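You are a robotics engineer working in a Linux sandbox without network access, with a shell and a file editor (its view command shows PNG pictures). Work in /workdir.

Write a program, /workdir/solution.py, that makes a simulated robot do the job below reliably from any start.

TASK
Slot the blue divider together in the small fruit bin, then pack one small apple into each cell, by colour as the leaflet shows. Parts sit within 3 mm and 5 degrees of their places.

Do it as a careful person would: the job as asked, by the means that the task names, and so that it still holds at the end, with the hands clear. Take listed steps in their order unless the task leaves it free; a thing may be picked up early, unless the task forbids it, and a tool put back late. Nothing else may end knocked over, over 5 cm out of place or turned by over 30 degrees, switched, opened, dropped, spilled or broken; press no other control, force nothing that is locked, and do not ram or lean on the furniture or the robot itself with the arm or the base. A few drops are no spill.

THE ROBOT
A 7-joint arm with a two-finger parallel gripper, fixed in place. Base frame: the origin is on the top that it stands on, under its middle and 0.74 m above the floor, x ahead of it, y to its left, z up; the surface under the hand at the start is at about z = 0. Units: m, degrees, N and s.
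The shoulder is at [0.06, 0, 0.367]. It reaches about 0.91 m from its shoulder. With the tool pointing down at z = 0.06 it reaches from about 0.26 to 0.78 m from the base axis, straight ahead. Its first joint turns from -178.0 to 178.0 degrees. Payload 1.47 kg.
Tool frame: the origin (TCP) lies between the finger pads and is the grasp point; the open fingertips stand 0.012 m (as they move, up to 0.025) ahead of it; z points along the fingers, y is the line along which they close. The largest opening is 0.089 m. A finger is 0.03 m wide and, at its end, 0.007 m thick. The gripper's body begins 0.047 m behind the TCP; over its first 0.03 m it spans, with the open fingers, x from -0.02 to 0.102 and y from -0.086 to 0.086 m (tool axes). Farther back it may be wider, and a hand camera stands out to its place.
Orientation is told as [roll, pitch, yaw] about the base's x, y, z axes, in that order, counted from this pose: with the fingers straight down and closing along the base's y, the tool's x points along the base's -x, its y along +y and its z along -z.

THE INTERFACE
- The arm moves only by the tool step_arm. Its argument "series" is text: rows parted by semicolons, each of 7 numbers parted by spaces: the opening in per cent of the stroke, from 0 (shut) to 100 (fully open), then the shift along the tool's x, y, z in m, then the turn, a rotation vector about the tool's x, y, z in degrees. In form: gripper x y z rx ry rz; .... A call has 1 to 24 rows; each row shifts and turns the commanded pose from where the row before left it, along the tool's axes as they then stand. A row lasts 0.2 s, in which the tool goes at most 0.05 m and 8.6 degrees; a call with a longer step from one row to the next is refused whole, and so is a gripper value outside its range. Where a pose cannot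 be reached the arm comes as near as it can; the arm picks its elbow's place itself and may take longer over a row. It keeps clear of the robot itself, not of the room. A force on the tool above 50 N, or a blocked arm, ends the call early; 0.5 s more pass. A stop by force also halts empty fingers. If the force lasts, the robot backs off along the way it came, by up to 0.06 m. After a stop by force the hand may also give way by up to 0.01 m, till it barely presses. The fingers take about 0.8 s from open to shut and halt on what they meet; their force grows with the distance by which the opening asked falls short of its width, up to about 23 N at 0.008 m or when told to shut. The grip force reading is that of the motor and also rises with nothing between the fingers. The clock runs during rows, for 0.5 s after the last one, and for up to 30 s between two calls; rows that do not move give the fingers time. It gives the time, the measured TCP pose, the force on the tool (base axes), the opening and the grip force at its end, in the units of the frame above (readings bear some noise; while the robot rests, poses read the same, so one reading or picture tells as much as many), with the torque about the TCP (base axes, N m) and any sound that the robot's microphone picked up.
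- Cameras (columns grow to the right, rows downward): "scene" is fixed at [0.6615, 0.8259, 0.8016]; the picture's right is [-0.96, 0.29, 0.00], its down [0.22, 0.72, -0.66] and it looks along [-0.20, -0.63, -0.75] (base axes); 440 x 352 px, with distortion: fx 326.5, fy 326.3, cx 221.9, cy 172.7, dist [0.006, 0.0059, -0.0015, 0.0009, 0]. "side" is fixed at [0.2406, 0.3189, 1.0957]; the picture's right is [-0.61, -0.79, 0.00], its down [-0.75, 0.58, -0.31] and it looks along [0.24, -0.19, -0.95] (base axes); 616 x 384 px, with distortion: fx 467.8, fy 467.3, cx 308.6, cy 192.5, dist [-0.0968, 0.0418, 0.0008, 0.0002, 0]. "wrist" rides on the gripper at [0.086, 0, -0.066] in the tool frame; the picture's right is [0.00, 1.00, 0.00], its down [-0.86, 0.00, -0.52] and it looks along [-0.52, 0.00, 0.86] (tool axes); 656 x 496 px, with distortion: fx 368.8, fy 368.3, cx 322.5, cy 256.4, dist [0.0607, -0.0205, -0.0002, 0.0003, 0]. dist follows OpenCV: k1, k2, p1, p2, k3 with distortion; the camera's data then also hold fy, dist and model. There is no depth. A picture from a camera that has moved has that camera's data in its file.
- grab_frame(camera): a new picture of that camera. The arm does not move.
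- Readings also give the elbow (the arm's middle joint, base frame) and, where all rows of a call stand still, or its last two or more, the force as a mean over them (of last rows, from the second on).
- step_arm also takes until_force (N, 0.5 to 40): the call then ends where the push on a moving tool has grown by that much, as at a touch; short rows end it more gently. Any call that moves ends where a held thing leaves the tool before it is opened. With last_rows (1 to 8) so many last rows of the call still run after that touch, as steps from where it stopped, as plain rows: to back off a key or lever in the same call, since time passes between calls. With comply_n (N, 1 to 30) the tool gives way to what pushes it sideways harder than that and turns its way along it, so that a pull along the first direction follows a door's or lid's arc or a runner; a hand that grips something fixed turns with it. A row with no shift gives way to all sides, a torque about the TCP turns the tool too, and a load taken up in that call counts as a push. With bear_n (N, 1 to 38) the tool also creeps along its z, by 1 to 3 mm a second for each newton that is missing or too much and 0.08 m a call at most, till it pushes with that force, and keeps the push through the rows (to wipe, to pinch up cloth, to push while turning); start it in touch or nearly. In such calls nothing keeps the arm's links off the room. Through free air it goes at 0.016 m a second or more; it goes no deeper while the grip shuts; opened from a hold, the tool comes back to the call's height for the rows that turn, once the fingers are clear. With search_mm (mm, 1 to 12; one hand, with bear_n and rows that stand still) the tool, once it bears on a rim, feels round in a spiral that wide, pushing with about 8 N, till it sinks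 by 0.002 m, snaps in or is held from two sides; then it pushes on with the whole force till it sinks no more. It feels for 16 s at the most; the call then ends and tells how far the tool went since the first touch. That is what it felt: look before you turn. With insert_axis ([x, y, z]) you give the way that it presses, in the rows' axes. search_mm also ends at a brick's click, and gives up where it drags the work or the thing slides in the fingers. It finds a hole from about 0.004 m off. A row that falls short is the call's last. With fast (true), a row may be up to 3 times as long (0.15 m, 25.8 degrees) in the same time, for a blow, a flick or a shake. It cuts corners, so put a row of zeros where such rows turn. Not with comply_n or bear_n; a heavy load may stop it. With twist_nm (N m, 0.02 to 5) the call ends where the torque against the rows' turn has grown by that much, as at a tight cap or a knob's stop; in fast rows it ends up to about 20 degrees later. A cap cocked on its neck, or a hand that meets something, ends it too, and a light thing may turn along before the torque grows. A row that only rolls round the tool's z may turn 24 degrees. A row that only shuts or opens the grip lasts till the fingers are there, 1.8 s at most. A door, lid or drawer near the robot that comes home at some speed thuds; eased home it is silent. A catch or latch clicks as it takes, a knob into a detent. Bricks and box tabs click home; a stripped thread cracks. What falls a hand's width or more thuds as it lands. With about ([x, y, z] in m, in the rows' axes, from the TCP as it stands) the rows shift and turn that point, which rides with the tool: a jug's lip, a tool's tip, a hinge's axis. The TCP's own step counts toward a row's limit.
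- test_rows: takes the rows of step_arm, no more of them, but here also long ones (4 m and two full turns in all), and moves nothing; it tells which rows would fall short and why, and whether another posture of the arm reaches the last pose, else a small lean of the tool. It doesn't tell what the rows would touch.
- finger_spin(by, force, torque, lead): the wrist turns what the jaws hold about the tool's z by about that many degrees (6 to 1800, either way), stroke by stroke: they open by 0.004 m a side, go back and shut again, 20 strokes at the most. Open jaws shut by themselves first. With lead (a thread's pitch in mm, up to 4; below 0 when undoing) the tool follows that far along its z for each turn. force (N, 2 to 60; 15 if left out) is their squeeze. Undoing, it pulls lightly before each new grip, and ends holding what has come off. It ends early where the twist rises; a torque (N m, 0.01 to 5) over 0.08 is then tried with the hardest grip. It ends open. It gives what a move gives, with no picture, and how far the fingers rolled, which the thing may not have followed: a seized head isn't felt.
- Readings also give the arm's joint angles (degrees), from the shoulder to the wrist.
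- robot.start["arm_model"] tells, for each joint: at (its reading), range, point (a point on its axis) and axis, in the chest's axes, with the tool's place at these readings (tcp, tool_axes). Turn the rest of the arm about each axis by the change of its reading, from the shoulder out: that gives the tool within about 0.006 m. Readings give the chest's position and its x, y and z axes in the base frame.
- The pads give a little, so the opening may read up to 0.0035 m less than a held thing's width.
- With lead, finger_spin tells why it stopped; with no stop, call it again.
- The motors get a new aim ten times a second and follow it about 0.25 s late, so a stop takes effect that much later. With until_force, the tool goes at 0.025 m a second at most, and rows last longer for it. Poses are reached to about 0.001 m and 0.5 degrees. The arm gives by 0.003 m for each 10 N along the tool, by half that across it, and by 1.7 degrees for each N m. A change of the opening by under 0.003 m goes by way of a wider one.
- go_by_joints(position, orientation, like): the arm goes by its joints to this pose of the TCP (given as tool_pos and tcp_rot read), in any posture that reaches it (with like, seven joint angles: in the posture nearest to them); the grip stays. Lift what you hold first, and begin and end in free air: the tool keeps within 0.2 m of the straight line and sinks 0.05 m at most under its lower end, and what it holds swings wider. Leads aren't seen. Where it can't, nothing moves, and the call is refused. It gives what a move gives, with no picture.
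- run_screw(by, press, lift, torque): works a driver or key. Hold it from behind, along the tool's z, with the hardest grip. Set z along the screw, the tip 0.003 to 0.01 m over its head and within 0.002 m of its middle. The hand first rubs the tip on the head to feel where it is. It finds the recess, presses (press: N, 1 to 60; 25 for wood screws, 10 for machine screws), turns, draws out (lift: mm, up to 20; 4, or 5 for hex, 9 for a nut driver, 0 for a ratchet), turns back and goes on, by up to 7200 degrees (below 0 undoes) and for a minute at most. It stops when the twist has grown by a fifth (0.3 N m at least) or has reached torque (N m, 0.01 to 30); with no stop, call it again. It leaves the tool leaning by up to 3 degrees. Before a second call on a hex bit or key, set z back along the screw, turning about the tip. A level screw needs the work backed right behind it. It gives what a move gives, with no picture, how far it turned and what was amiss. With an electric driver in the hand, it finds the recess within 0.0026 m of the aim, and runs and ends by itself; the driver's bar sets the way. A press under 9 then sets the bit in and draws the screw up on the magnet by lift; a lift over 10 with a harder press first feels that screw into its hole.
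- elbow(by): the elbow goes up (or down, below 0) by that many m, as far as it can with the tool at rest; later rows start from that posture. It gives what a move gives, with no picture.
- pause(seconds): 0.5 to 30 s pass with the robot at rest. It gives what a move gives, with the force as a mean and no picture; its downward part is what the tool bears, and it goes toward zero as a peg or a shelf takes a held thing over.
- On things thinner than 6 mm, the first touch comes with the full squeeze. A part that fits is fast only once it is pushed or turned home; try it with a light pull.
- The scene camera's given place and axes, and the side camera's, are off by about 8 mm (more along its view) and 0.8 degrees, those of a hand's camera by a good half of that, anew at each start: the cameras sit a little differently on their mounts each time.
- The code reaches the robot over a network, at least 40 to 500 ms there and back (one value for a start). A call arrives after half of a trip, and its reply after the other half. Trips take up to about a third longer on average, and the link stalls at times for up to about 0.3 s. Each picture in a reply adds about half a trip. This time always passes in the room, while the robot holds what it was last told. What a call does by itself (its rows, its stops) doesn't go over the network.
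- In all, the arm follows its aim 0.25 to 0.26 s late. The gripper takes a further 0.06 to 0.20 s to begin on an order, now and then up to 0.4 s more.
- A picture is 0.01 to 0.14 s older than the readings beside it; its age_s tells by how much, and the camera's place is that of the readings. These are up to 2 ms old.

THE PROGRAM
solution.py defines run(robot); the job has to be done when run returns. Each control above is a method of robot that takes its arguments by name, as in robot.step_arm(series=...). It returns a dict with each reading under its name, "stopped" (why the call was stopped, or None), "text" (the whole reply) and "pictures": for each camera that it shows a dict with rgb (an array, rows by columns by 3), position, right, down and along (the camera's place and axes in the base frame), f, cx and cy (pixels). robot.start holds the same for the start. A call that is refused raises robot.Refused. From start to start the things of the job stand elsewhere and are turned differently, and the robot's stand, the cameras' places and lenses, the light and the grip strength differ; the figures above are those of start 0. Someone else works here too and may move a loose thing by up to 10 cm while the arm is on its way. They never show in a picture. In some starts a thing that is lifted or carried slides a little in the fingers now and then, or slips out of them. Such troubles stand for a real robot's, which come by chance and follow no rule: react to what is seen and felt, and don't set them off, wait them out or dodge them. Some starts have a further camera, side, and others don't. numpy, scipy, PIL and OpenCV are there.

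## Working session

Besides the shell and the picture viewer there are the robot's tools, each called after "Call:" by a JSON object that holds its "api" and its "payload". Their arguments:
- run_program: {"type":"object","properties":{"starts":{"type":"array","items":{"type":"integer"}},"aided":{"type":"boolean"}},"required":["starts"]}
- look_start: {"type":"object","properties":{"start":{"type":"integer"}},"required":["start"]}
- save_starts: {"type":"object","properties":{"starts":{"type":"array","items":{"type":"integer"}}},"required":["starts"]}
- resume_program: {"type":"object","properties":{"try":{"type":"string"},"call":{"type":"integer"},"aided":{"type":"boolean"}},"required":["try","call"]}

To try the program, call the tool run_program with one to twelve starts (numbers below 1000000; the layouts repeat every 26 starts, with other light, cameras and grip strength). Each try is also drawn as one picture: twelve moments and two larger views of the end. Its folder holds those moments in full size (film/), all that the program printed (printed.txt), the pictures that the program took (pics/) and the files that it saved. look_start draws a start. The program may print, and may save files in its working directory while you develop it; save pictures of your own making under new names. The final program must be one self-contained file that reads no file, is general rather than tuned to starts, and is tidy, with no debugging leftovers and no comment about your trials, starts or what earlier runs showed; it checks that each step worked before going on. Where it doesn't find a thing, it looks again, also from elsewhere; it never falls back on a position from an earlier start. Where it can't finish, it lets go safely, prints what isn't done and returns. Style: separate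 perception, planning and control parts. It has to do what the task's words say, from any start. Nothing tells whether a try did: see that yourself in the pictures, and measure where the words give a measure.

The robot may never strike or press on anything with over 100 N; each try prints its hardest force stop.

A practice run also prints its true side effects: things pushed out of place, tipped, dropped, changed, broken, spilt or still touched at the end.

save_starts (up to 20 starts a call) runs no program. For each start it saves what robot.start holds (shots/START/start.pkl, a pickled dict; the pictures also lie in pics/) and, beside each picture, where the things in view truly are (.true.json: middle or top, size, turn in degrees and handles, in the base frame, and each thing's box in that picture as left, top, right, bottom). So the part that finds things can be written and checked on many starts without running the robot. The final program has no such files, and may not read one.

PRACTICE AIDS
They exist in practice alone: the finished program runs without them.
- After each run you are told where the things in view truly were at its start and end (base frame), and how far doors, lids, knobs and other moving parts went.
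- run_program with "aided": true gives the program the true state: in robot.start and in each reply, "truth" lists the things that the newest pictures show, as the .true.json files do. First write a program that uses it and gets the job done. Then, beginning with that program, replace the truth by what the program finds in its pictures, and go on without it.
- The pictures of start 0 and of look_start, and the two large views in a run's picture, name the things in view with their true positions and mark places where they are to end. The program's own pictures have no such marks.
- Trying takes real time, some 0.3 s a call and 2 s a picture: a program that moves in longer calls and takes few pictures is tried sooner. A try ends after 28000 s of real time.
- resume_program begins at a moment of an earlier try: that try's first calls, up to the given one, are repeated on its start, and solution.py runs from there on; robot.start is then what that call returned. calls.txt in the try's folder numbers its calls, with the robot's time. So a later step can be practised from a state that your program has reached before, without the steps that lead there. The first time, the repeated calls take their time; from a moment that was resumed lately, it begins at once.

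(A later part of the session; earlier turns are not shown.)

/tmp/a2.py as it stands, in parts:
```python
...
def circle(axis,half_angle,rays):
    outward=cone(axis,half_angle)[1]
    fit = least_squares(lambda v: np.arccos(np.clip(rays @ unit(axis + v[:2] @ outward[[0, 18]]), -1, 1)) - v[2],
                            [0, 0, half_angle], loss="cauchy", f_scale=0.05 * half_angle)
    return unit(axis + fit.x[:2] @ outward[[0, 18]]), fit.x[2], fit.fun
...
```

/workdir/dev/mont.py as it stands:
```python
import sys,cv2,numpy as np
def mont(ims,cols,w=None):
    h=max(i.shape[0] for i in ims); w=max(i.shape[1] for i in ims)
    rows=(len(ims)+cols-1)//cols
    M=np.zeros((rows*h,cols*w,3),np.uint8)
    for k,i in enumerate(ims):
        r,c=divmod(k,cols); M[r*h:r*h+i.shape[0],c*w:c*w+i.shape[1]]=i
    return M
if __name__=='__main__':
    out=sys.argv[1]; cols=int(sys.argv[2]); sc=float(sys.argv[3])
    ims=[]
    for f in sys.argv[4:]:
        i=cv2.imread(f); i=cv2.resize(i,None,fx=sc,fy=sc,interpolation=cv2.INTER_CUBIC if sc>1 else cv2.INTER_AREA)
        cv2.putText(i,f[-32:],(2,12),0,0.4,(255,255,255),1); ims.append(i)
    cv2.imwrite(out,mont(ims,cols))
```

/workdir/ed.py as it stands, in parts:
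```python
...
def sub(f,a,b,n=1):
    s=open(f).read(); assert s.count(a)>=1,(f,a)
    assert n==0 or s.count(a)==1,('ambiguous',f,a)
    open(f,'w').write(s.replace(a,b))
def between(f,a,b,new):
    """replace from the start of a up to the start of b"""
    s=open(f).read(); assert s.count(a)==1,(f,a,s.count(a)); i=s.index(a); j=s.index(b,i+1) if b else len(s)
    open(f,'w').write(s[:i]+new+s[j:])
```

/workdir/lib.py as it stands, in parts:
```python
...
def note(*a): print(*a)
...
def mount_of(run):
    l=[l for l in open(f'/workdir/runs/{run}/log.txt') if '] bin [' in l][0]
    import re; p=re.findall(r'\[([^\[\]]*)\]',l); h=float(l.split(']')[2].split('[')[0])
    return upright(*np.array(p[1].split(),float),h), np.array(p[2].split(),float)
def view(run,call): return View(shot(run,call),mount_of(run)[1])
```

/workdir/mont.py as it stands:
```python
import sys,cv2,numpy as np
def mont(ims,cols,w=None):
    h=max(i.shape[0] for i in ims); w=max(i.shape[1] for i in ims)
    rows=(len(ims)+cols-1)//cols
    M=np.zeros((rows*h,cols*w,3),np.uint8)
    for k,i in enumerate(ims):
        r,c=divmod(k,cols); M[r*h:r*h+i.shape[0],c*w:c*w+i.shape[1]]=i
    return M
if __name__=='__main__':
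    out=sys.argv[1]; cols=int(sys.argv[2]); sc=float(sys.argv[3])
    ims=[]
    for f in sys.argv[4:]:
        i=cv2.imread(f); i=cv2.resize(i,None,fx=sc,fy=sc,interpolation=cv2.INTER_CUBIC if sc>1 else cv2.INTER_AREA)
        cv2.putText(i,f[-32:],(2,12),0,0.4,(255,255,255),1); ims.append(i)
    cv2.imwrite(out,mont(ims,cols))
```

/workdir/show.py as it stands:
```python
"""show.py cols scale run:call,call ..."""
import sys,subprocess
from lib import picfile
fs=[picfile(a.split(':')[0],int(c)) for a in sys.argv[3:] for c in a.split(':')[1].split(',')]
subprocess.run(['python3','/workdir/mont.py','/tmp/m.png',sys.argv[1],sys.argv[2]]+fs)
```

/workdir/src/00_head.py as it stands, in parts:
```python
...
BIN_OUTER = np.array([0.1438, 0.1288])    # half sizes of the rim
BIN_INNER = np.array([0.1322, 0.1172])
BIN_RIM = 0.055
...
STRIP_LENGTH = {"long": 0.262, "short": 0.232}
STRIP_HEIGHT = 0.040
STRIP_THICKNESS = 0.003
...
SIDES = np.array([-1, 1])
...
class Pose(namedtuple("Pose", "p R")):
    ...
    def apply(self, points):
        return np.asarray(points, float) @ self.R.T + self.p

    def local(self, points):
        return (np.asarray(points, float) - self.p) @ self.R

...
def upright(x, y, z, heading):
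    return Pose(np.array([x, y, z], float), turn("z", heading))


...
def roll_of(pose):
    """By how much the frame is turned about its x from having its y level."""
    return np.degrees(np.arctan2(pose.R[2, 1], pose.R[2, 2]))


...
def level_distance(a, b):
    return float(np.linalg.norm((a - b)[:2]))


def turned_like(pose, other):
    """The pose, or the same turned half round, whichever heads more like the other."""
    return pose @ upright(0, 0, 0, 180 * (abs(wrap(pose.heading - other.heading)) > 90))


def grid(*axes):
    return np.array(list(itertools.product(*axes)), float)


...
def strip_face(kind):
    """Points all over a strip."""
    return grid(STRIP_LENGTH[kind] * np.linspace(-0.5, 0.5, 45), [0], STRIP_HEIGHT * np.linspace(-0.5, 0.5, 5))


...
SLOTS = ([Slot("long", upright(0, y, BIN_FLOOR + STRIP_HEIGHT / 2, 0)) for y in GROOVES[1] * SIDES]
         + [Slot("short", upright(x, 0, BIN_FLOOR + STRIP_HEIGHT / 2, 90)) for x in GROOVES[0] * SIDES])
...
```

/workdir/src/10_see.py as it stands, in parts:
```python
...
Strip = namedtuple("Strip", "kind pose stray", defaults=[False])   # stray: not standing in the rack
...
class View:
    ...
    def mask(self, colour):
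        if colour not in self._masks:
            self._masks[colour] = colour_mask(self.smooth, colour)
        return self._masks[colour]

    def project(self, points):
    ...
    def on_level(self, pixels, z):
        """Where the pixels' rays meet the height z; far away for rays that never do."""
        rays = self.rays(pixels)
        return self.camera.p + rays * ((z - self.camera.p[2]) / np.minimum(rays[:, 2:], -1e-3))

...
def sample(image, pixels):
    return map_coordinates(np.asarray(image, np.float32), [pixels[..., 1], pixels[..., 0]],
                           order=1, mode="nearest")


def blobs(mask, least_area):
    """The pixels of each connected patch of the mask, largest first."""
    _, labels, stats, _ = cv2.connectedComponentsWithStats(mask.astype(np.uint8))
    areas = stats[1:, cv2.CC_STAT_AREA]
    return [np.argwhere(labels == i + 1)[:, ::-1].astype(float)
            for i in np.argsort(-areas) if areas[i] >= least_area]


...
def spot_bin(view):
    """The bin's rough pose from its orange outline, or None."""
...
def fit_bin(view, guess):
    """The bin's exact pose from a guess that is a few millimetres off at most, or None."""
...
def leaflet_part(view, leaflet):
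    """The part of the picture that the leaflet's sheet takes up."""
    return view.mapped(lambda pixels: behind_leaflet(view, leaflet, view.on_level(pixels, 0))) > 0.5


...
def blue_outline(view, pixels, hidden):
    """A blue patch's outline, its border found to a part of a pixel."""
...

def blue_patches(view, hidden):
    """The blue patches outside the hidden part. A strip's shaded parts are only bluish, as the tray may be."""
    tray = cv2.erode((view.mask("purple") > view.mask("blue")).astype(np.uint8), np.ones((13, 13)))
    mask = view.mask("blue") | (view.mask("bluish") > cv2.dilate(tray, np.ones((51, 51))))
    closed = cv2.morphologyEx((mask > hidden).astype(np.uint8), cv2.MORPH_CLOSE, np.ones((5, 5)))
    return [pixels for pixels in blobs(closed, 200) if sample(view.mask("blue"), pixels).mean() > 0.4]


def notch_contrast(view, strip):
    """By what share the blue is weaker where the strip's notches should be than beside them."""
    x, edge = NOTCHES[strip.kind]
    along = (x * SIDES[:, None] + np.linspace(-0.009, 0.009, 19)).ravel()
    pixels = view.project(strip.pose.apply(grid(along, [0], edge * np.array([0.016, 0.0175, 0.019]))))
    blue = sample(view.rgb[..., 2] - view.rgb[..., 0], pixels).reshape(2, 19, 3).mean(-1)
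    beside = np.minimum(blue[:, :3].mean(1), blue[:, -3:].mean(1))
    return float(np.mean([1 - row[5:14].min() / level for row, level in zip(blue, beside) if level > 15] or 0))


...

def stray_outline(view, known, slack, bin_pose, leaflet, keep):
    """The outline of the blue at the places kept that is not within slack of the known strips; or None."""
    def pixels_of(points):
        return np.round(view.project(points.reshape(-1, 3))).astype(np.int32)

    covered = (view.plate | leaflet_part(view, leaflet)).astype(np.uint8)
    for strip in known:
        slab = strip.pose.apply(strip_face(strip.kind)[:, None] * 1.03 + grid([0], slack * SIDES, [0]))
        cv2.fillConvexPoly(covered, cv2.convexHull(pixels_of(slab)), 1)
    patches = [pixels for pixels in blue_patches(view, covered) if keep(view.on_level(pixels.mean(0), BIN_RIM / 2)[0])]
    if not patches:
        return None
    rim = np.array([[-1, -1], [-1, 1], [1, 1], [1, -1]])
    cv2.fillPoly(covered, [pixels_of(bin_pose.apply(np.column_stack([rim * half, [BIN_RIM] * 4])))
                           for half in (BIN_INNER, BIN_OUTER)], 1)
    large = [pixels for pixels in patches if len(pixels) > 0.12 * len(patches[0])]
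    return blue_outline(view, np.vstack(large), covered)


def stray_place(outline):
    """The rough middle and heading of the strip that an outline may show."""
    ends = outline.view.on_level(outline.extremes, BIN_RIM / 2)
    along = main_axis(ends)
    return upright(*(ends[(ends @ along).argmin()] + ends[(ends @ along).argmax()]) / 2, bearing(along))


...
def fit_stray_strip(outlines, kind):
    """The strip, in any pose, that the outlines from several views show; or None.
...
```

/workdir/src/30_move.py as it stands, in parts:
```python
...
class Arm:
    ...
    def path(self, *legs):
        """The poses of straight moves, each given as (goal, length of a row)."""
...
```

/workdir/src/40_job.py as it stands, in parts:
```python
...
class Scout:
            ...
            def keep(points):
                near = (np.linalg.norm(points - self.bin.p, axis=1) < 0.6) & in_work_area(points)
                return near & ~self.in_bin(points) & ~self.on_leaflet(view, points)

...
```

View /tmp/m.png

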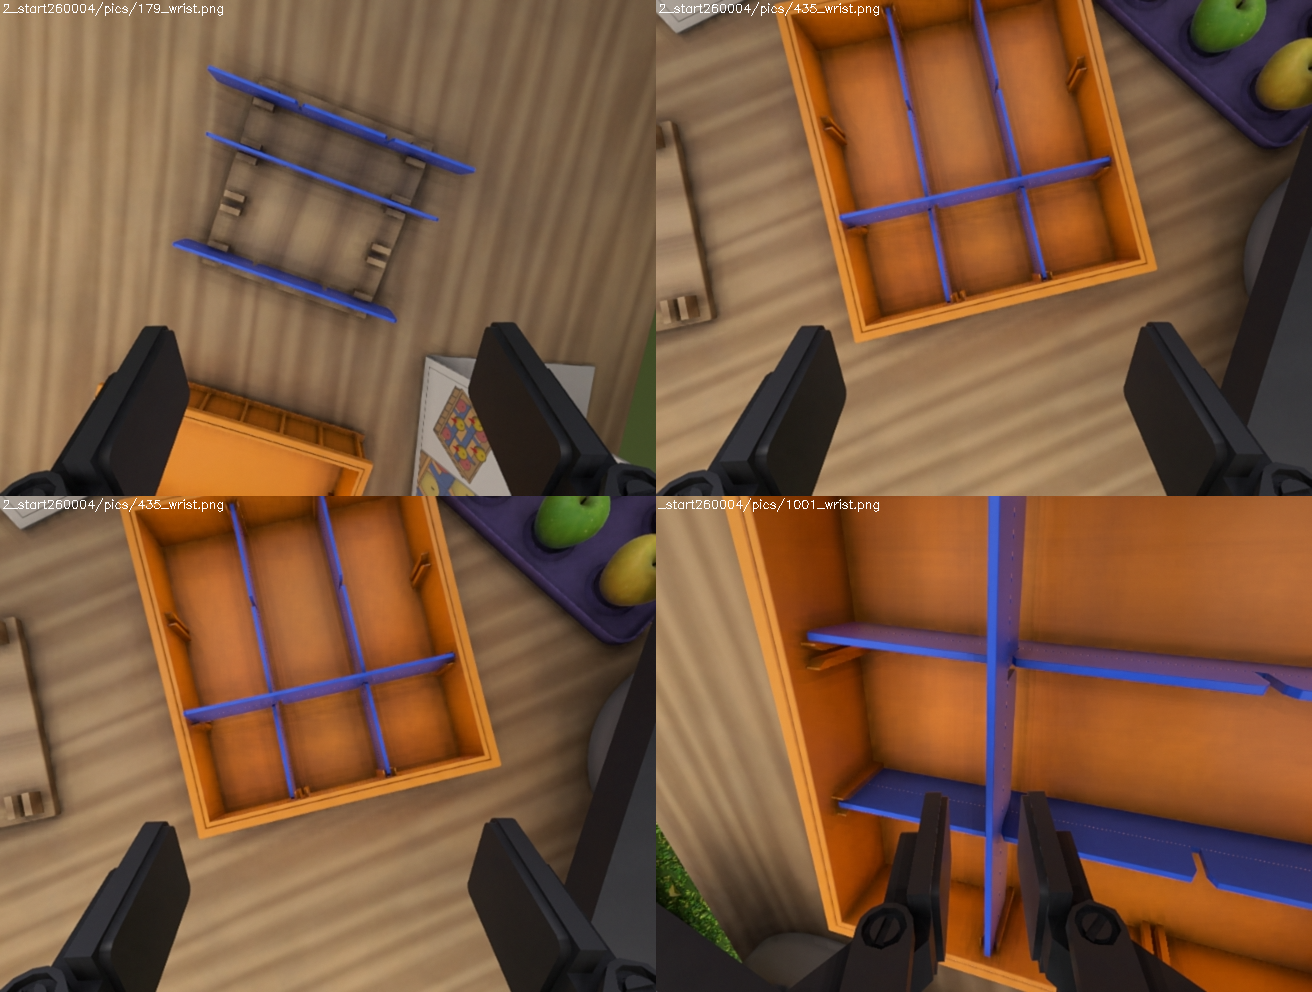

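```bash
cd /workdir && cat dev/replay555c.py; sed -n 11,31p src/10_see.py; sed -n 113,135p src/10_see.py; grep -n "GROOVE\|RIB\|STRIP_\|SLOTS\|BIN_" src/00_head.py | head -30
```

```text
import sys; sys.path.insert(0,'/workdir')
from lib import *
R='047_start208555'
B,M=mount_of(R); L=upright(0.6143,0.0705,0,-52.7)
known=[Strip(s.kind,B@s.pose) for s in SLOTS[:3]]
for trio in ((227,229,231),(249,253,257)):
    vs=[view(R,n) for n in trio]
    os_=[stray_outline(v,known,0.006,B,L,lambda p: level_distance(p,[0.42,-0.063,0])<0.15) for v in vs]
    s=fit_stray_strip(list(filter(None,os_)),'short'); print(trio, s and (s.pose.p, s.pose.heading, roll_of(s.pose)))
def colour_mask(rgb, colour):
    r, g, b = np.moveaxis(np.asarray(rgb, np.float32) + 1.0, -1, 0)
    if colour == "orange":
        return (g > 0.40 * r) & (g < 0.77 * r + 25 * (r > 250)) & (b < 0.62 * g) & (b < 0.45 * r) & (r > 60)
    if colour == "red":
        return (g < 0.52 * r) & (b > 0.62 * g) & (b < 0.6 * r) & (r > 45)
    if colour == "yellow":
        not_orange = (g > 0.75 * r + 22 * (r > 250)) | ((g > 0.49 * r + 0.84 * b) & (g > 0.64 * r))
        return not_orange & (g < 1.12 * r) & (b < 0.57 * g) & (r > 75)
    if colour == "green":
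        return (g > 1.12 * r) & (b < 0.6 * g) & (g > 55)
    if colour == "blue":
        deep = (b > 1.9 * r) & (b > 1.45 * g) & (b > 40)
        return deep | ((b > 1.25 * r) & (b > 1.25 * g) & (g > 0.96 * r) & (b > 125))
    if colour == "bluish":
        return ((b > 1.3 * r + 3) & (b > 1.3 * g + 3)) | colour_mask(rgb, "blue")
    if colour == "purple":
        return (b > 1.3 * g + 3) & (r > g)
    raise ValueError(colour)


def blobs(mask, least_area):
    """The pixels of each connected patch of the mask, largest first."""
    _, labels, stats, _ = cv2.connectedComponentsWithStats(mask.astype(np.uint8))
    areas = stats[1:, cv2.CC_STAT_AREA]
    return [np.argwhere(labels == i + 1)[:, ::-1].astype(float)
            for i in np.argsort(-areas) if areas[i] >= least_area]


def find_edges(view, channel, pixels, normals, reach, least_step):
    """Where the channel falls most steeply along each normal, and whether that is a clear edge."""
    offsets = np.arange(-reach - 1, reach + 1.01, 0.25)
    lines = pixels[:, None] + offsets[None, :, None] * normals[:, None]
    profile = sample(channel, lines)
    fall = profile[:, :-8] - profile[:, 8:]
    best = fall.argmax(1)
    rows = np.arange(len(best))
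    near = np.abs(np.arange(fall.shape[1]) - best[:, None]) <= 6
    weight = np.maximum(fall - 0.6 * fall[rows, best][:, None], 0) * near + 1e-9
    offset = (weight * offsets[4:-4]).sum(1) / weight.sum(1)
    clear = (view.inside(lines, 1).all(1) & (fall[rows, best] > least_step)
             & (best > 0) & (best < fall.shape[1] - 1))
    return pixels + offset[:, None] * normals, clear

22:BIN_OUTER = np.array([0.1438, 0.1288])    # half sizes of the rim
23:BIN_INNER = np.array([0.1322, 0.1172])
24:BIN_RIM = 0.055
25:BIN_FLOOR = 0.005
26:GROOVES = np.array([0.044, 0.039])        # their distances from the middle
30:STRIP_LENGTH = {"long": 0.262, "short": 0.232}
31:STRIP_HEIGHT = 0.040
32:STRIP_THICKNESS = 0.003
33:STRIP_CHAMFER = (0.003, 0.005)
163:    rim = grid(BIN_OUTER[0] * SIDES, BIN_OUTER[1] * SIDES, [BIN_RIM])
168:    x, z, (dx, dz) = STRIP_LENGTH[kind] / 2, STRIP_HEIGHT / 2, STRIP_CHAMFER
169:    faces = [-STRIP_THICKNESS / 2, STRIP_THICKNESS / 2]
175:    return grid(STRIP_LENGTH[kind] * np.linspace(-0.5, 0.5, 45), [0], STRIP_HEIGHT * np.linspace(-0.5, 0.5, 5))
180:    along, heights = np.linspace(-1, 1, 45), np.linspace(BIN_FLOOR, BIN_RIM, 6)
181:    floor = grid(along * BIN_INNER[0], along * BIN_INNER[1], [BIN_FLOOR])
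183:    ribs = [slot.pose.apply(grid((STRIP_LENGTH[slot.kind] / 2 - 0.007) * SIDES, 0.005 * SIDES, [-0.02, 0, 0.02]))
184:            for slot in SLOTS]
185:    return np.vstack([floor, square * [*BIN_INNER, 1], square * [*BIN_OUTER, 1], *ribs])
193:    return np.vstack([floor, posts]) - STRIP_HEIGHT / 2 * UP
203:SLOTS = ([Slot("long", upright(0, y, BIN_FLOOR + STRIP_HEIGHT / 2, 0)) for y in GROOVES[1] * SIDES]
204:         + [Slot("short", upright(x, 0, BIN_FLOOR + STRIP_HEIGHT / 2, 90)) for x in GROOVES[0] * SIDES])
210:    return np.append(CELL_PITCH * cell, BIN_FLOOR + APPLE_MIDDLE)
```

```bash
cd /workdir && grep -E "\] bin \[" runs/052_start2600{07,13,04}/log.txt | cut -c1-250; cat > dev/replay52.py <<'EOF'
import sys,re; sys.path.insert(0,'/workdir')
from lib import *
def leaflet_of(R):
    l=[l for l in open(f'/workdir/runs/{R}/log.txt') if '] bin [' in l][0]
    return l
cases={'052_start260007':((277,279,281),(384,388,390),3,'short',[0.286,0.276,0]),
       '052_start260013':((217,219,222),(229,231,234),1,'long',[0.364,-0.269,0])}
tiles=[]
for R,(t1,t2,n,kind,place) in cases.items():
    B,M=mount_of(R); L=upright(2,2,0,0)
    for trio in (t1,t2):
        k=n if trio is t2 or kind=='long' else 2
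        known=[Strip(s.kind,B@s.pose) for s in SLOTS[:k]]
        vs=[view(R,c) for c in trio]
        os_=[stray_outline(v,known,0.006,B,L,lambda p: level_distance(p,place)<0.15) for v in vs]
        s=fit_stray_strip(list(filter(None,os_)),kind); print(R,trio, s and (s.pose.p, s.pose.heading, roll_of(s.pose)))
        for v,o in zip(vs,os_):
            im=v.rgb.astype(np.uint8).copy()
            im[v.mask('bluish')>0]=(0,255,255); im[v.mask('blue')>0]=(0,0,255)
            if o:
                for e,kn in zip(o.extremes,o.known): cv2.circle(im,tuple(int(a) for a in e),4,(0,255,0) if kn else (255,0,0),-1)
            tiles.append(cv2.resize(im,None,fx=0.7,fy=0.7,interpolation=cv2.INTER_AREA))
rows=[np.hstack(tiles[i:i+3]) for i in range(0,len(tiles),3)]
cv2.imwrite('/tmp/m.png',np.vstack(rows)[...,::-1])
EOF
python3 dev/replay52.py
```

```text
runs/052_start260007/log.txt:[24 35s] bin [ 0.3616  0.2778 -0.    ] 1.610984725198143 [ 0.0019  0.0035 -0.0077 -0.3107  0.1549  0.2387] leaflet [0.3657 0.6061 0.    ] ryrygyryr ['red', 'yellow', 'green']
runs/052_start260013/log.txt:[27 45s] bin [ 0.3882 -0.234   0.    ] 178.69591943689073 [-0.0008 -0.0039 -0.0031  0.1337 -0.0411 -0.1057] leaflet [ 0.3336 -0.5593  0.    ] ryrygyryr ['red', 'yellow', 'green']
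runs/052_start260004/log.txt:[35 57s] bin [ 0.3929  0.0227 -0.0001] -57.253582607558876 [-0.0032  0.0026 -0.0027 -0.0189  0.721   0.4361] leaflet [ 0.6203 -0.215   0.    ] ryrygyryr ['red', 'yellow', 'green']
  known [0.0, 0.0, 0.0]
  stray fit short [0.2868 0.2767 0.0526] 83.2 pitch 7.4 roll -34.1 [0.     0.     1.9184] [1.165  6.4736] [0.6, 0.6, 0.97]
052_start260007 (277, 279, 281) (array([0.2868, 0.2767, 0.0526]), np.float64(-96.78724418214547), np.float64(34.07233964016899))
  known [0.0, 0.0, 0.0]
  stray fit short [0.2954 0.2775 0.0803] 86.3 pitch 0.2 roll -149.8 [0.     0.     3.4013] [0.2802 3.3335] [0.46, 0.74, 0.89]
052_start260007 (384, 388, 390) (array([0.2954, 0.2775, 0.0803]), np.float64(86.25568629019031), np.float64(30.187602567650337))
  known [0.68, 0.88, 0.9]
  stray fit long [ 0.363  -0.2695  0.0491] -4.8 pitch 14.0 roll -5.3 [  0.3701   4.4714 182.2775] [0.6079 3.4051] [1.0, 0.34, 1.01]
052_start260013 (217, 219, 222) None
  known [0.85, 0.85, 0.78]
  stray fit long [ 0.3642 -0.2687  0.0523] 175.1 pitch -12.7 roll 0.6 [  0.2634   1.1557 177.2198] [0.2143 3.699 ] [1.0, 0.35, 1.0]
052_start260013 (229, 231, 234) (array([ 0.3642, -0.2687,  0.0523]), np.float64(175.14771188076983), np.float64(0.6404436689430942))
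```

View /tmp/m.png

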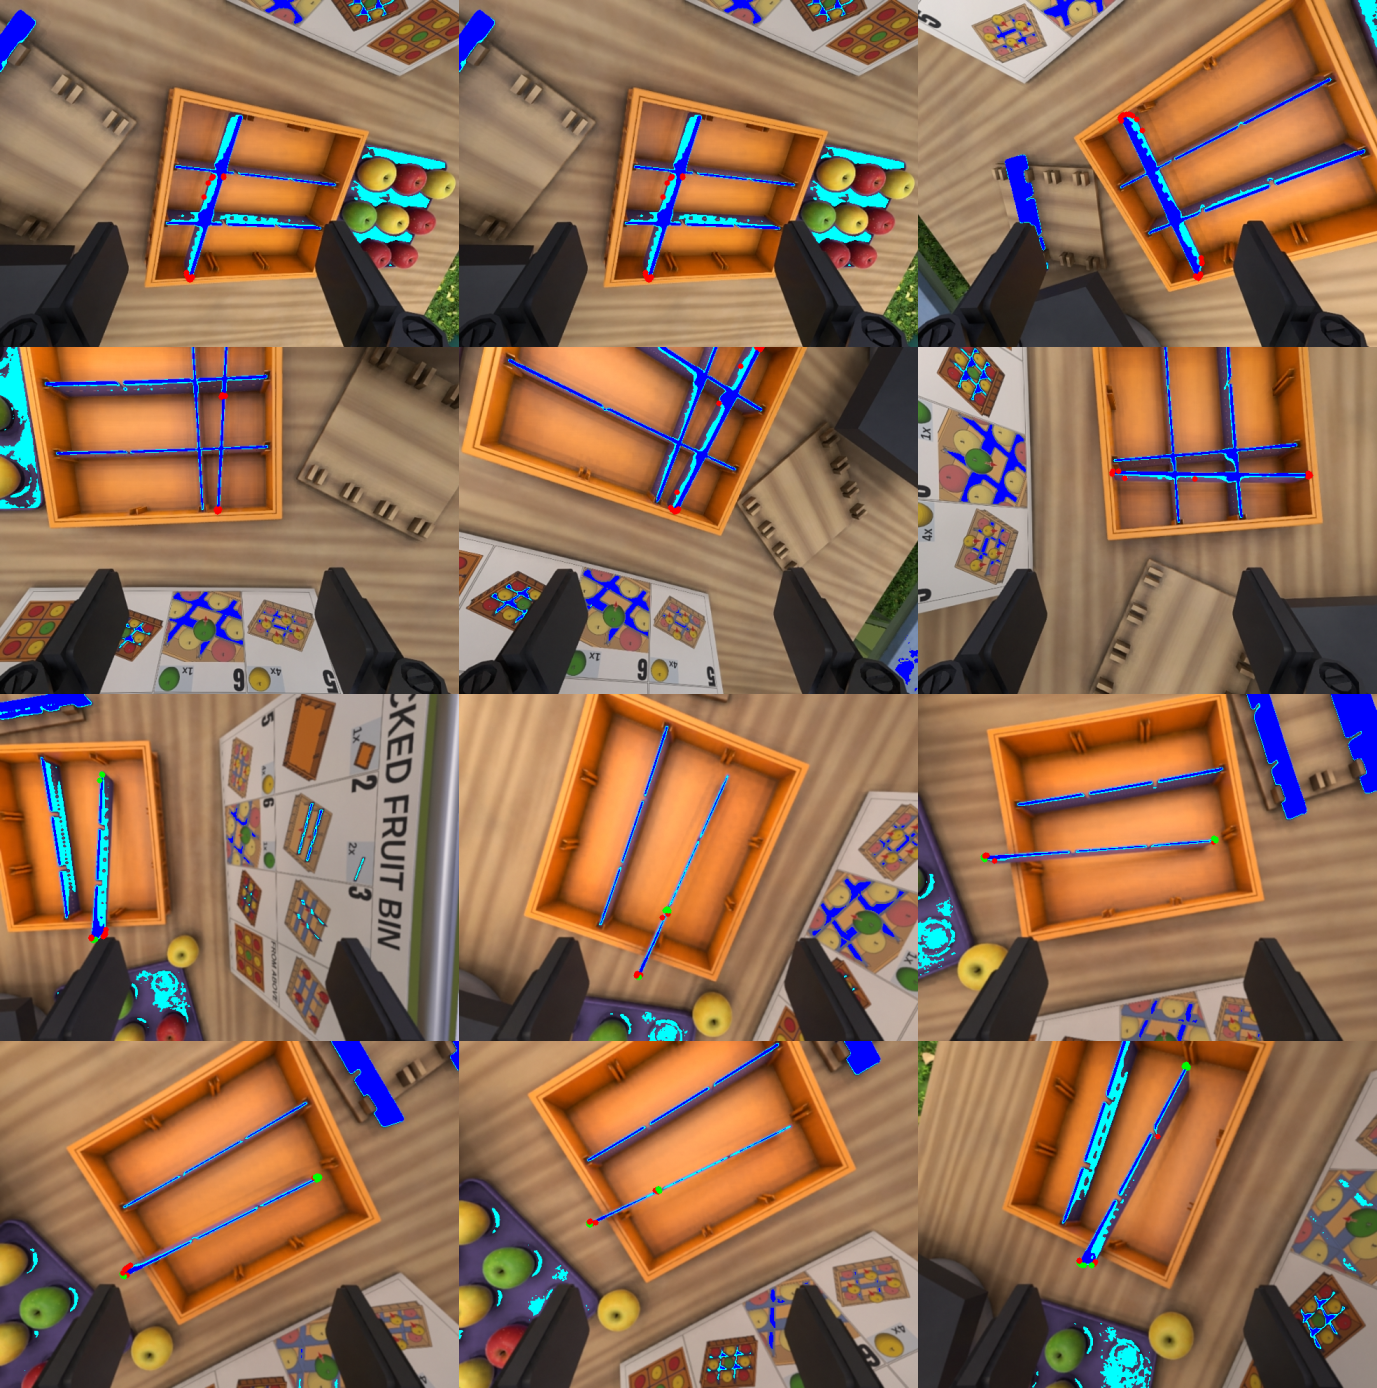

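```bash
cd /workdir && cp -r src src_bak_052 && sed -n 32,107p src/10_see.py && cat ed.py && sed -n '/^def cell_is_empty/,/^def find_apples/p' src/10_see.py
```

```text
class View:
    """A picture with its camera. A mount is the camera's error: a shift and a turn in its axes."""

    def __init__(self, picture, mount=None):
        self.rgb = np.asarray(picture["rgb"], np.float32)
        self.smooth = cv2.GaussianBlur(self.rgb, (0, 0), 0.8)
        self.size = np.array(self.rgb.shape[1::-1])
        self.focal = np.array([picture["f"], picture.get("fy", picture["f"])], float)
        self.centre = np.array([picture["cx"], picture["cy"]], float)
        self.distortion = np.array(picture.get("dist", np.zeros(5)), float)
        axes = np.column_stack([picture["right"], picture["down"], picture["along"]])
        self.told = Pose(np.array(picture["position"], float), Rotation.from_matrix(axes).as_matrix())
        self.set_mount(np.zeros(6) if mount is None else mount)
        self._masks = {}

    def set_mount(self, mount):
        self.camera = self.told @ Pose(mount[:3], turn_by(mount[3:]))

    def mask(self, colour):
        if colour not in self._masks:
            self._masks[colour] = colour_mask(self.smooth, colour)
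        return self._masks[colour]

    def project(self, points):
        seen = self.camera.local(points)
        x, y = np.moveaxis(np.clip(seen[..., :2] / np.maximum(seen[..., 2:], 1e-4), -1.5, 1.5), -1, 0)
        k1, k2, p1, p2, k3 = self.distortion
        rr = x * x + y * y
        gain = 1 + rr * (k1 + rr * (k2 + rr * k3))
        bent = [x * gain + 2 * p1 * x * y + p2 * (rr + 2 * x * x),
                y * gain + 2 * p2 * x * y + p1 * (rr + 2 * y * y)]
        return np.stack(bent, -1) * self.focal + self.centre

    def rays(self, pixels):
        flat = (np.asarray(pixels, float).reshape(-1, 1, 2) - self.centre) / self.focal
        straight = cv2.undistortPoints(flat, np.eye(3), self.distortion)[:, 0]
        return unit(np.column_stack([straight, np.ones(len(straight))])) @ self.camera.R.T

    def on_level(self, pixels, z):
        """Where the pixels' rays meet the height z; far away for rays that never do."""
        rays = self.rays(pixels)
        return self.camera.p + rays * ((z - self.camera.p[2]) / np.minimum(rays[:, 2:], -1e-3))

    def inside(self, pixels, margin=0):
        return ((pixels >= margin) & (pixels <= self.size - 1 - margin)).all(-1)

    def unbent(self, points):
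        """Where the points would be in a picture without distortion."""
        seen = self.camera.local(points)
        return self.focal * seen[..., :2] / np.maximum(seen[..., 2:], 1e-4)

    def mapped(self, measure):
        """A measure of pixels all over the picture, filled in from every fourth row and column."""
        rows, columns = np.arange(0, self.size[1], 4), np.arange(0, self.size[0], 4)
        values = measure(grid(rows, columns)[:, ::-1] + 1.5).astype(float)
        return cv2.resize(values.reshape(len(rows), len(columns)), tuple(self.size.tolist()))

    def plate(self):
        """The part of the picture that the robot's plate may take up."""
        def gaps(pixels):
            heights = np.linspace(PLATE[0][2], PLATE[1][2], 5)
            return np.min([box_distance(self.on_level(pixels, z), PLATE) for z in heights], axis=0)

        return self.mapped(gaps) < 0.008

    def pixels_per_metre(self, point):
        return self.focal[0] / max(self.camera.local(point)[2], 1e-3)

    def share(self, colour, points):
        """The share of the points in view that show the colour; None if most are out of view."""
        pixels = self.project(points)
        seen = self.inside(pixels)
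        return float(sample(self.mask(colour), pixels[seen]).mean()) if seen.mean() > 0.5 else None


H,S,P,M,J=['/workdir/src/%s.py'%x for x in('00_head','10_see','20_plan','30_move','40_job')]
def sub(f,a,b,n=1):
    s=open(f).read(); assert s.count(a)>=1,(f,a)
    assert n==0 or s.count(a)==1,('ambiguous',f,a)
    open(f,'w').write(s.replace(a,b))
def between(f,a,b,new):
    """replace from the start of a up to the start of b"""
    s=open(f).read(); assert s.count(a)==1,(f,a,s.count(a)); i=s.index(a); j=s.index(b,i+1) if b else len(s)
    open(f,'w').write(s[:i]+new+s[j:])
def cell_is_empty(view, bin_pose, cell):
    disc = bin_pose.apply(cell_middle(cell) + 0.015 * grid(*[np.linspace(-1, 1, 7)] * 2, [0.5]))
    shares = [view.share(colour, disc) for colour in APPLE_COLOURS]
    return None not in shares and max(shares) < 0.4


def find_apples(view, z):
```

```bash
cd /workdir && python3 - <<'EOF'
from ed import *
sub(S,'''    if colour == "purple":
        return (b > 1.3 * g + 3) & (r > g)
''','''    if colour == "blue on orange":
        return (b > 0.8 * r) & (b > 1.2 * g + 3)
    if colour == "purple":
        return (b > 1.3 * g + 3) & (r > g)
    if colour == "black":
        return (np.max([r, g, b], 0) < 90) & (np.ptp([r, g, b], axis=0) < 15)
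''')
between(S,'def blue_patches(view, hidden):','def notch_contrast','''def blue_patches(view, hidden, in_bin=False):
    """The blue patches outside the hidden part.

    A strip's shaded parts are only bluish, as the tray may be; in the part that shows the bin they are purple.
    """
    blue = view.mask("blue") | (view.mask("blue on orange") & in_bin)
    tray = cv2.erode((view.mask("purple") > blue).astype(np.uint8), np.ones((13, 13)))
    mask = blue | (view.mask("bluish") > cv2.dilate(tray, np.ones((51, 51))))
    closed = cv2.morphologyEx((mask > hidden).astype(np.uint8), cv2.MORPH_CLOSE, np.ones((5, 5)))
    return [pixels for pixels in blobs(closed, 150) if sample(blue, pixels).mean() > 0.4]


''')
between(S,'def stray_outline(','def stray_place','''def stray_outline(view, known, slack, bin_pose, leaflet, keep):
    """The outline of the blue at the places kept that is not within slack of the known strips; or None."""
    def part_showing(points):
        hull = cv2.convexHull(np.round(view.project(points.reshape(-1, 3))).astype(np.int32))
        return cv2.fillConvexPoly(np.zeros(view.rgb.shape[:2], np.uint8), hull, 1) > 0

    covered = view.plate | leaflet_part(view, leaflet)
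    for strip in known:
        covered |= part_showing(strip.pose.apply(strip_face(strip.kind)[:, None] * 1.03 + grid([0], slack * SIDES, [0])))
    opening, top = (part_showing(bin_pose.apply(grid(x * SIDES, y * SIDES, [BIN_RIM]))) for x, y in (BIN_INNER, BIN_OUTER))
    patches = [pixels for pixels in blue_patches(view, covered, opening)
               if keep(view.on_level(pixels.mean(0), BIN_RIM / 2)[0])]
    if not patches:
        return None
    fingers = cv2.morphologyEx(view.mask("black").astype(np.uint8), cv2.MORPH_OPEN, np.ones((11, 11))) > 0
    large = [pixels for pixels in patches if len(pixels) > 0.12 * len(patches[0])]
    return blue_outline(view, np.vstack(large), covered | fingers | (top > opening))


''')
EOF
sed -i 's/im\[v.mask(.bluish.)>0\]=(0,255,255);/im[v.mask("black")>0]=(255,0,255); im[v.mask("blue on orange")>0]=(0,255,255);/; s/((277,279,281),(384,388,390)/((275,278,281),(384,388,390)/' dev/replay52.py; python3 dev/replay52.py
```

```text
  known [0.0, 0.0, 0.01]
  stray fit short [0.2858 0.2754 0.0446] -93.8 pitch -0.2 roll -179.7 [0.0177 0.4496 0.8884] [0.1305 0.2361] [1.0, 1.01, 1.0]
052_start260007 (275, 278, 281) (array([0.2858, 0.2754, 0.0446]), np.float64(-93.76972109861357), np.float64(0.30394258280512715))
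  known [0.0, 0.0, 0.0]
  stray fit short [0.2859 0.2763 0.0451] 86.2 pitch 0.1 roll -0.0 [0.     0.1389 1.1627] [0.1346 0.2073] [0.75, 0.85, 1.01]
052_start260007 (384, 388, 390) (array([0.2859, 0.2763, 0.0451]), np.float64(-93.84443190141756), np.float64(4.016078499331774e-05))
  known [0.5, 0.9, 0.9]
  stray fit long [ 0.364  -0.2686  0.0525] 175.1 pitch -12.6 roll 0.5 [0.2058 0.5067 3.266 ] [0.2765 1.1875] [1.0, 1.0, 1.0]
052_start260013 (217, 219, 222) (array([ 0.364 , -0.2686,  0.0525]), np.float64(175.1323508488518), np.float64(0.4564445256609242))
  known [0.85, 0.86, 0.79]
  stray fit long [ 0.3643 -0.2687  0.0526] 175.1 pitch -12.6 roll 0.5 [0.193  0.3913 1.6615] [0.0956 0.2583] [1.0, 1.0, 1.0]
052_start260013 (229, 231, 234) (array([ 0.3643, -0.2687,  0.0526]), np.float64(175.13546036090216), np.float64(0.5467934933968763))
```

View /tmp/m.png

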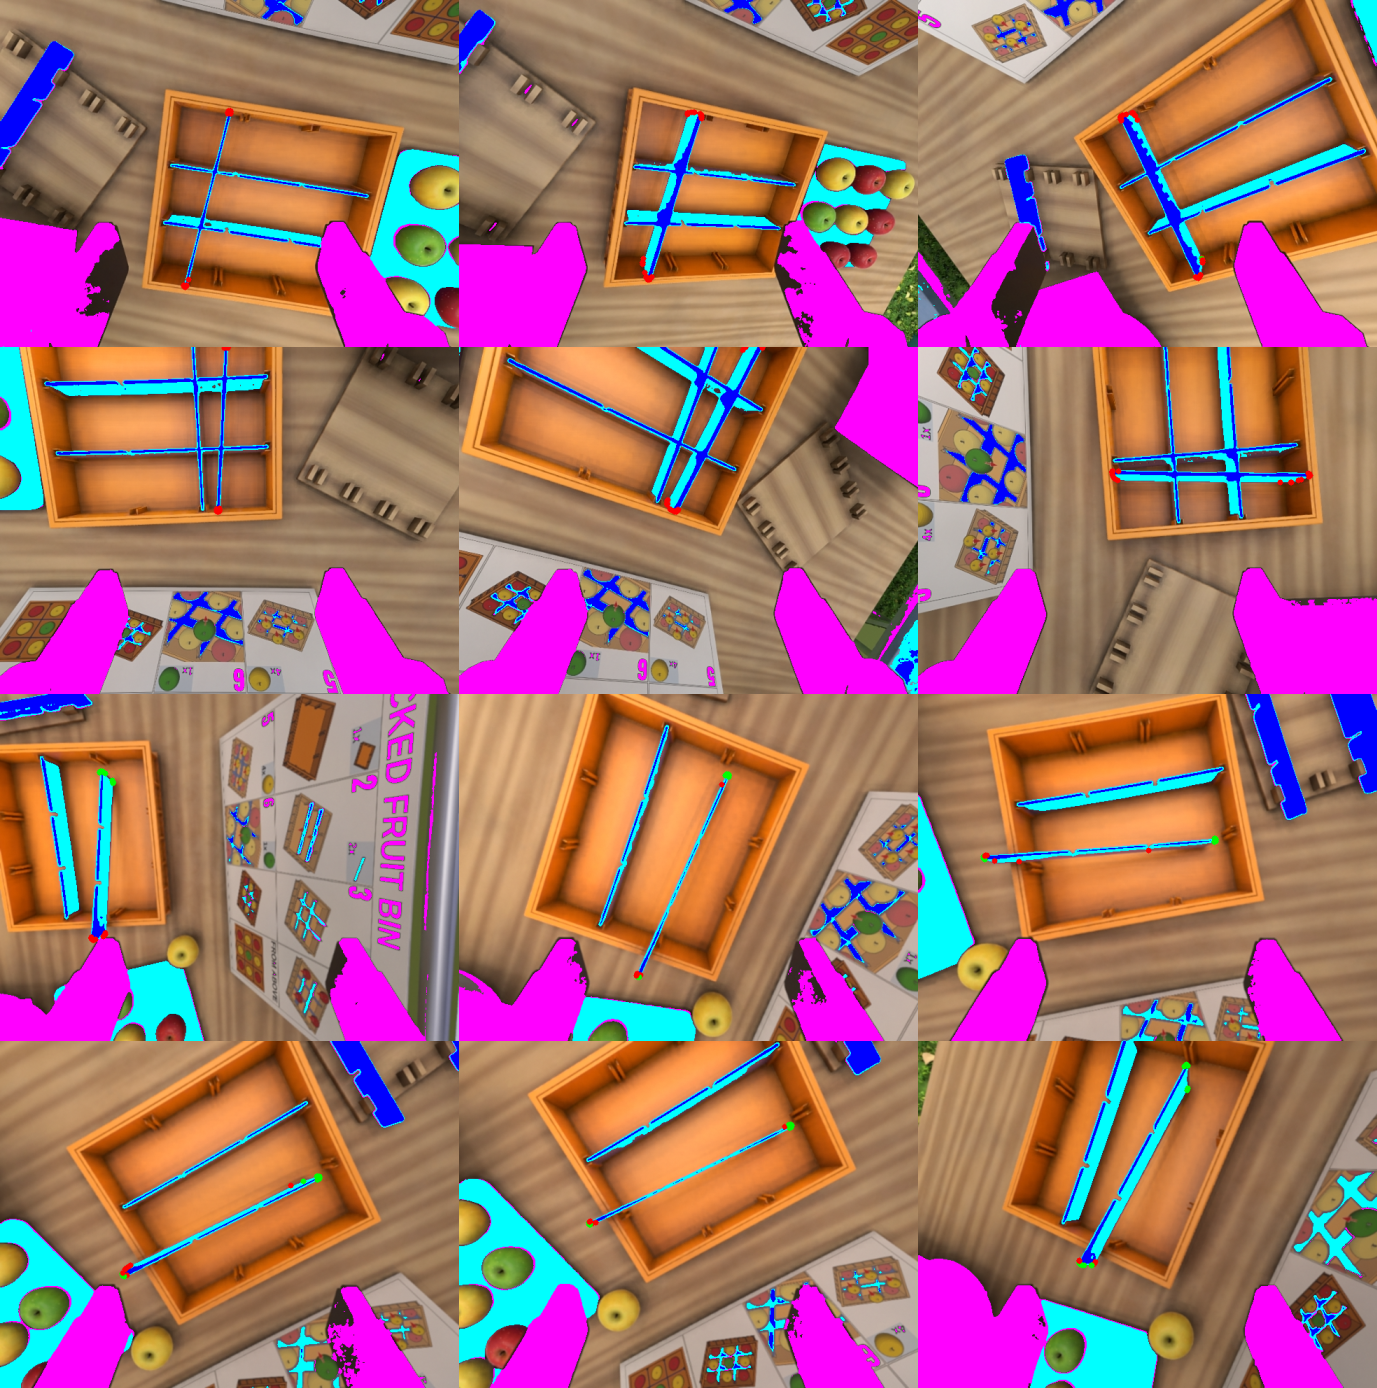

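```bash
cd /workdir && python3 - <<'EOF'
from ed import *
between(S,'def slot_is_filled(','# ---- the apples','''def slot_errors(view, bin_pose, slot):
    """How far beside its place a strip's top edge shows at the slot's two ends and in its middle."""
    pose, half = bin_pose @ slot.pose, STRIP_LENGTH[slot.kind] / 2
    along = np.array([0.025 - half, 0, half - 0.025])[:, None] + np.linspace(-0.015, 0.015, 15)
    outward = np.linspace(-0.01, 0.012, 89)
    far_side = -np.copysign(1, pose.local(view.camera.p)[1])
    pixels = view.project(pose.apply(grid(along.ravel(), far_side * outward, [STRIP_HEIGHT / 2])))
    blue = sample(view.mask("blue on orange"), pixels).reshape(*along.shape, -1) > 0.5
    return np.median(np.where(blue, outward, -1).max(-1), axis=1) - STRIP_THICKNESS / 2


def slot_is_filled(view, bin_pose, slot):
    """Whether a strip stands along the slot with both ends in their grooves."""
    note("slot", slot_errors(view, bin_pose, slot) * 1000)
    return np.abs(slot_errors(view, bin_pose, slot)).max() < 0.003


''')
EOF
sed -n 108,111p src/10_see.py
cat > dev/slots.py <<'EOF'
import sys,re,glob; sys.path.insert(0,'/workdir')
from lib import *
allv=[]
for d in sorted(sum([glob.glob('/workdir/runs/%s_*'%r) for r in sys.argv[1:]],[])):
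    R=d.split('/')[-1]
    B,M=mount_of(R); L=open(d+'/log.txt').read().splitlines()
    n=0; last=None; out=[]
    for l in L:
        m=re.match(r'\[(\d+) ',l)
        if not m: continue
        c=int(m.group(1))
        if 'bin moved' in l: last=c
        if 'pressed 0.0' in l and last is not None and n<4:
            v=view(R,last); last=None
            P=fit_bin(v,B)
            if P is None:
                r=spot_bin(v); P=r and fit_bin(v,turned_like(r,B))
            if P is None: out.append('?'); continue
            B=P
            e=slot_errors(v,B,SLOTS[n])*1000; h=float(l.split()[-1])
            out.append('%d:%s%s'%(n,' '.join('%.1f'%x for x in e),'' if h<1.5 else '(h%.0f)'%h))
            if h<1.5: n+=1; allv.append(np.abs(e).max())
    print(R,' | '.join(out)[:200])
print(np.percentile(allv,[50,90,99,100]))
EOF
python3 dev/slots.py 047 052 051
```

```text
        seen = self.inside(pixels)
        return float(sample(self.mask(colour), pixels[seen]).mean()) if seen.mean() > 0.5 else None


047_start208555 0:0.2 0.2 0.5 | 1:1.3 1.0 1.5 | 2:0.5 0.8 0.8
047_start234002 0:1.0 0.2 0.8 | 1:1.5 1.0 1.0 | 2:1.3 1.0 1.3 | 3:1.5 1.3 1.5
047_start234009 0:0.5 0.5 1.0 | 1:-0.0 0.2 0.8 | 2:0.5 0.5 0.5 | 3:1.0 0.8 0.8
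047_start234029 0:-0.0 -0.5 -0.3 | 1:1.0 0.5 0.5 | 2:0.8 0.5 0.5 | 3:1.0 0.8 1.0
047_start234035 0:1.0 0.5 0.8 | 1:1.0 0.8 1.3 | 2:0.5 0.5 0.5 | 3:1.0 0.8 0.8
047_start234056 0:0.2 -0.0 0.2 | 1:1.3 0.8 1.0 | 2:-0.0 -0.5 -0.3 | 3:0.5 0.2 0.2
047_start234061 0:1.3 1.3 1.3 | 1:-0.0 -0.0 0.2 | 2:0.5 0.2 0.2 | 3:1.0 1.0 1.0
047_start234083 0:0.8 0.2 0.5 | 1:-0.0 -0.0 -0.0 | 2:0.8 0.8 0.8 | 3:1.0 0.8 0.8
047_start234110 0:0.2 0.2 0.5 | 1:1.5 1.0 1.5 | 2:0.2 0.2 0.5 | 3:1.5 1.3 1.3
047_start234137 0:0.8 0.8 1.3 | 1:0.5 0.2 0.5 | 2:1.7 1.5 1.5 | 3:0.8 0.5 0.5
047_start234164 0:-0.0 -0.3 -0.0 | 1:0.5 0.8 1.3 | 2:0.2 0.2 0.8 | 3:0.2 0.2 0.2
047_start234191 0:1.3 1.0 1.5 | 1:0.2 0.2 0.5 | 2:0.8 0.5 0.8 | 3:1.5 1.3 1.5
051_start260000 0:0.8 1.7 3.3 | 1:-0.0 -0.0 -0.0 | 2:0.2 0.5 0.5 | 3:0.2 0.2 0.8
051_start260006 0:-0.0 -0.3 -0.0 | 1:1.3 1.0 1.3 | 2:0.2 0.2 0.8 | 3:1.3 1.0 1.0
051_start260009 0:1.0 0.8 1.3 | 1:0.2 -0.0 0.5 | 2:1.5 1.3 1.0 | 3:0.8 0.8 0.8
051_start260012 0:1.0 0.8 1.0 | 1:0.2 -0.0 0.2 | 2:0.8 0.8 0.8 | 3:0.2 -0.0 -0.0
051_start260015 0:0.8 0.5 1.0 | 1:1.3 0.8 0.8 | 2:1.3 1.0 1.0 | 3:1.5 1.0 1.0
051_start260021 0:0.2 0.2 1.0 | 1:1.0 0.8 1.0 | 2:0.5 0.2 -0.0 | 3:0.8 0.8 1.0
052_start260001 0:1.0 0.5 0.8 | 1:0.2 -0.0 0.5 | 2:1.5 1.3 1.3 | 3:0.8 0.8 0.8
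052_start260004 0:0.2 -0.0 -0.0 | 1:0.5 0.5 1.0 | 2:1.7 2.5 3.5(h16) | 2:0.8 1.3 2.0(h16) | 2:2.0 2.8 4.2(h16) | 2:1.0 1.5 2.5(h16) | 2:2.5 3.3 4.2(h16) | 2:1.5 2.0 3.3(h16) | 2:2.0 2.5 3.5(h16) | 2:2.5 3.0 3.7(h16) 
052_start260007 0:1.0 0.5 0.8 | 1:0.2 -0.0 0.2 | 2:0.8 0.5 0.8
052_start260010 0:0.5 0.2 0.2 | 1:1.3 1.0 1.3 | 2:-0.0 1.3 2.8(h28) | 2:1.0 0.8 1.0 | 3:0.5 0.5 0.5
052_start260013 0:0.8 0.5 0.8
052_start260016 0:1.0 0.8 1.3 | 1:0.2 0.2 0.5 | 2:1.5 1.3 1.5 | 3:0.8 1.0 1.0
052_start260019 0:1.3 0.5 0.8 | 1:0.8 0.8 1.0 | 2:1.5 1.5 1.5 | 3:0.8 0.2 0.2
052_start260022 0:0.5 0.2 0.8 | 1:1.0 0.8 0.8 | 2:-0.0 -0.0 -0.0 | 3:1.3 1.3 1.5
052_start260032 0:0.2 -0.0 0.2 | 1:0.8 0.8 1.3 | 2:0.2 0.2 0.2 | 3:1.0 0.2 -0.0
[1.   1.5  1.75 3.25]
```

```bash
cd /workdir && cat > /tmp/t.py <<'EOF'
import sys,re; sys.path.insert(0,'/workdir')
from lib import *
for R,upto in (('052_start260004',300),('051_start260000',400)):
    B,M=mount_of(R)
    for l in open(f'/workdir/runs/{R}/log.txt'):
        m=re.match(r'\[(\d+) ',l)
        if m and ('DROP' in l or 'inserted' in l or 'pressed' in l) and int(m.group(1))<upto: print(l.strip()[:100])
        if m and 'bin moved' in l and int(m.group(1))<upto:
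            c=int(m.group(1)); v=view(R,c); B=fit_bin(v,B) or B
            print(R,c,[np.round(slot_errors(v,B,s)*1000,1) for s in SLOTS[:2]])
EOF
python3 /tmp/t.py; python3 show.py 2 1.0 052_start260004:162,185,206,244
```

```text
052_start260004 37 [array([-1001.5, -1001.5, -1001.5]), array([-1001.5, -1001.5, -1001.5])]
[50 81s] !! DROP at [0.5906 0.1218 0.1485] share 0.26 slot 0
052_start260004 55 [array([-1001.5, -1001.5, -1001.5]), array([-1001.5, -1001.5, -1001.5])]
052_start260004 85 [array([-1001.5, -1001.5, -1001.5]), array([   10.5, -1001.5, -1001.5])]
[135 237s] inserted [-0.3692 -0.1209  1.0827  0.1     0.1     0.043 ]
052_start260004 140 [array([ 0.2, -0. , -0. ]), array([-1001.5, -1001.5, -1001.5])]
[143 252s] pressed 0.0 -0.5
[158 280s] !! DROP at [0.426  0.0434 0.1581] share 0.99 slot 1
052_start260004 163 [array([ 0.2, -0. , -0. ]), array([0.5, 0.5, 1. ])]
[166 295s] pressed 0.0 -0.3
[182 323s] !! DROP at [0.4495 0.0887 0.151 ] share 0.66 slot 2
052_start260004 187 [array([ 0.5, -0.3, -0. ]), array([ 0.5, -0. ,  0.2])]
[240 418s] inserted [  0.0734   0.2063 -17.9665   0.1005   0.2998  -0.1759]
052_start260004 247 [array([0.2, 0.2, 0.2]), array([9., 5., 2.])]
[250 436s] pressed 0.0 16.1
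[255 444s] pressed -0.085 7.1
[259 451s] pressed 0.085 22.8
[263 457s] pressed 0.0 15.9
052_start260004 268 [array([ 0.5, -0. , -0. ]), array([9. , 5.3, 1.7])]
[271 469s] pressed 0.0 15.8
[275 475s] pressed -0.085 7.8
[280 483s] pressed 0.085 16.7
[284 489s] pressed 0.0 15.8
051_start260000 31 [array([-1001.5, -1001.5, -1001.5]), array([-1001.5, -1001.5, -1001.5])]
[43 64s] !! DROP at [0.5864 0.1713 0.1544] share 1.0 slot 0
051_start260000 48 [array([0.8, 1.7, 3.3]), array([-1001.5, -1001.5, -1001.5])]
[50 77s] pressed 0.0 -0.9
[65 102s] !! DROP at [0.6008 0.1922 0.1522] share 0.73 slot 1
051_start260000 72 [array([ 0.5,  0.8, 10.5]), array([-1001.5, -1001.5, -1001.5])]
051_start260000 100 [array([ 0.5,  0.2, 10.5]), array([-1001.5, -1001.5, -1001.5])]
[147 227s] inserted [ 0.612  -0.7698  1.6571  0.1    -0.1     0.037 ]
051_start260000 152 [array([0.5, 0.2, 0.2]), array([-0., -0., -0.])]
[154 240s] pressed 0.0 -0.8
[167 262s] !! DROP at [0.6016 0.1457 0.1546] share 0.89 slot 2
051_start260000 172 [array([ 0.8, -0. ,  0.5]), array([1.5, 1.5, 1.5])]
051_start260000 200 [array([ 0.5,  0.2, 10.5]), array([-0., -0., -0.])]
[243 379s] inserted [ 1.0912 -0.1045  1.1125 -0.3001  0.0997  0.1319]
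051_start260000 250 [array([1. , 0.5, 0.5]), array([ 0.2, -0. ,  0.2])]
[252 394s] pressed 0.0 -1.0
[265 417s] !! DROP at [0.5594 0.2045 0.154 ] share 0.87 slot 3
051_start260000 270 [array([1. , 0.5, 0.8]), array([ 0.2,  0.2, -0. ])]
051_start260000 295 [array([0.8, 0.5, 0.5]), array([10.5, -0. , -0. ])]
[336 532s] inserted [ 0.1758  0.0092  1.6809  0.0001 -0.1     0.1433]
051_start260000 341 [array([1. , 0.5, 0.5]), array([0.5, 0.5, 1. ])]
[343 544s] pressed 0.0 -0.8
051_start260000 346 [array([1. , 0.5, 0.5]), array([-0. ,  0.5,  0.8])]
```

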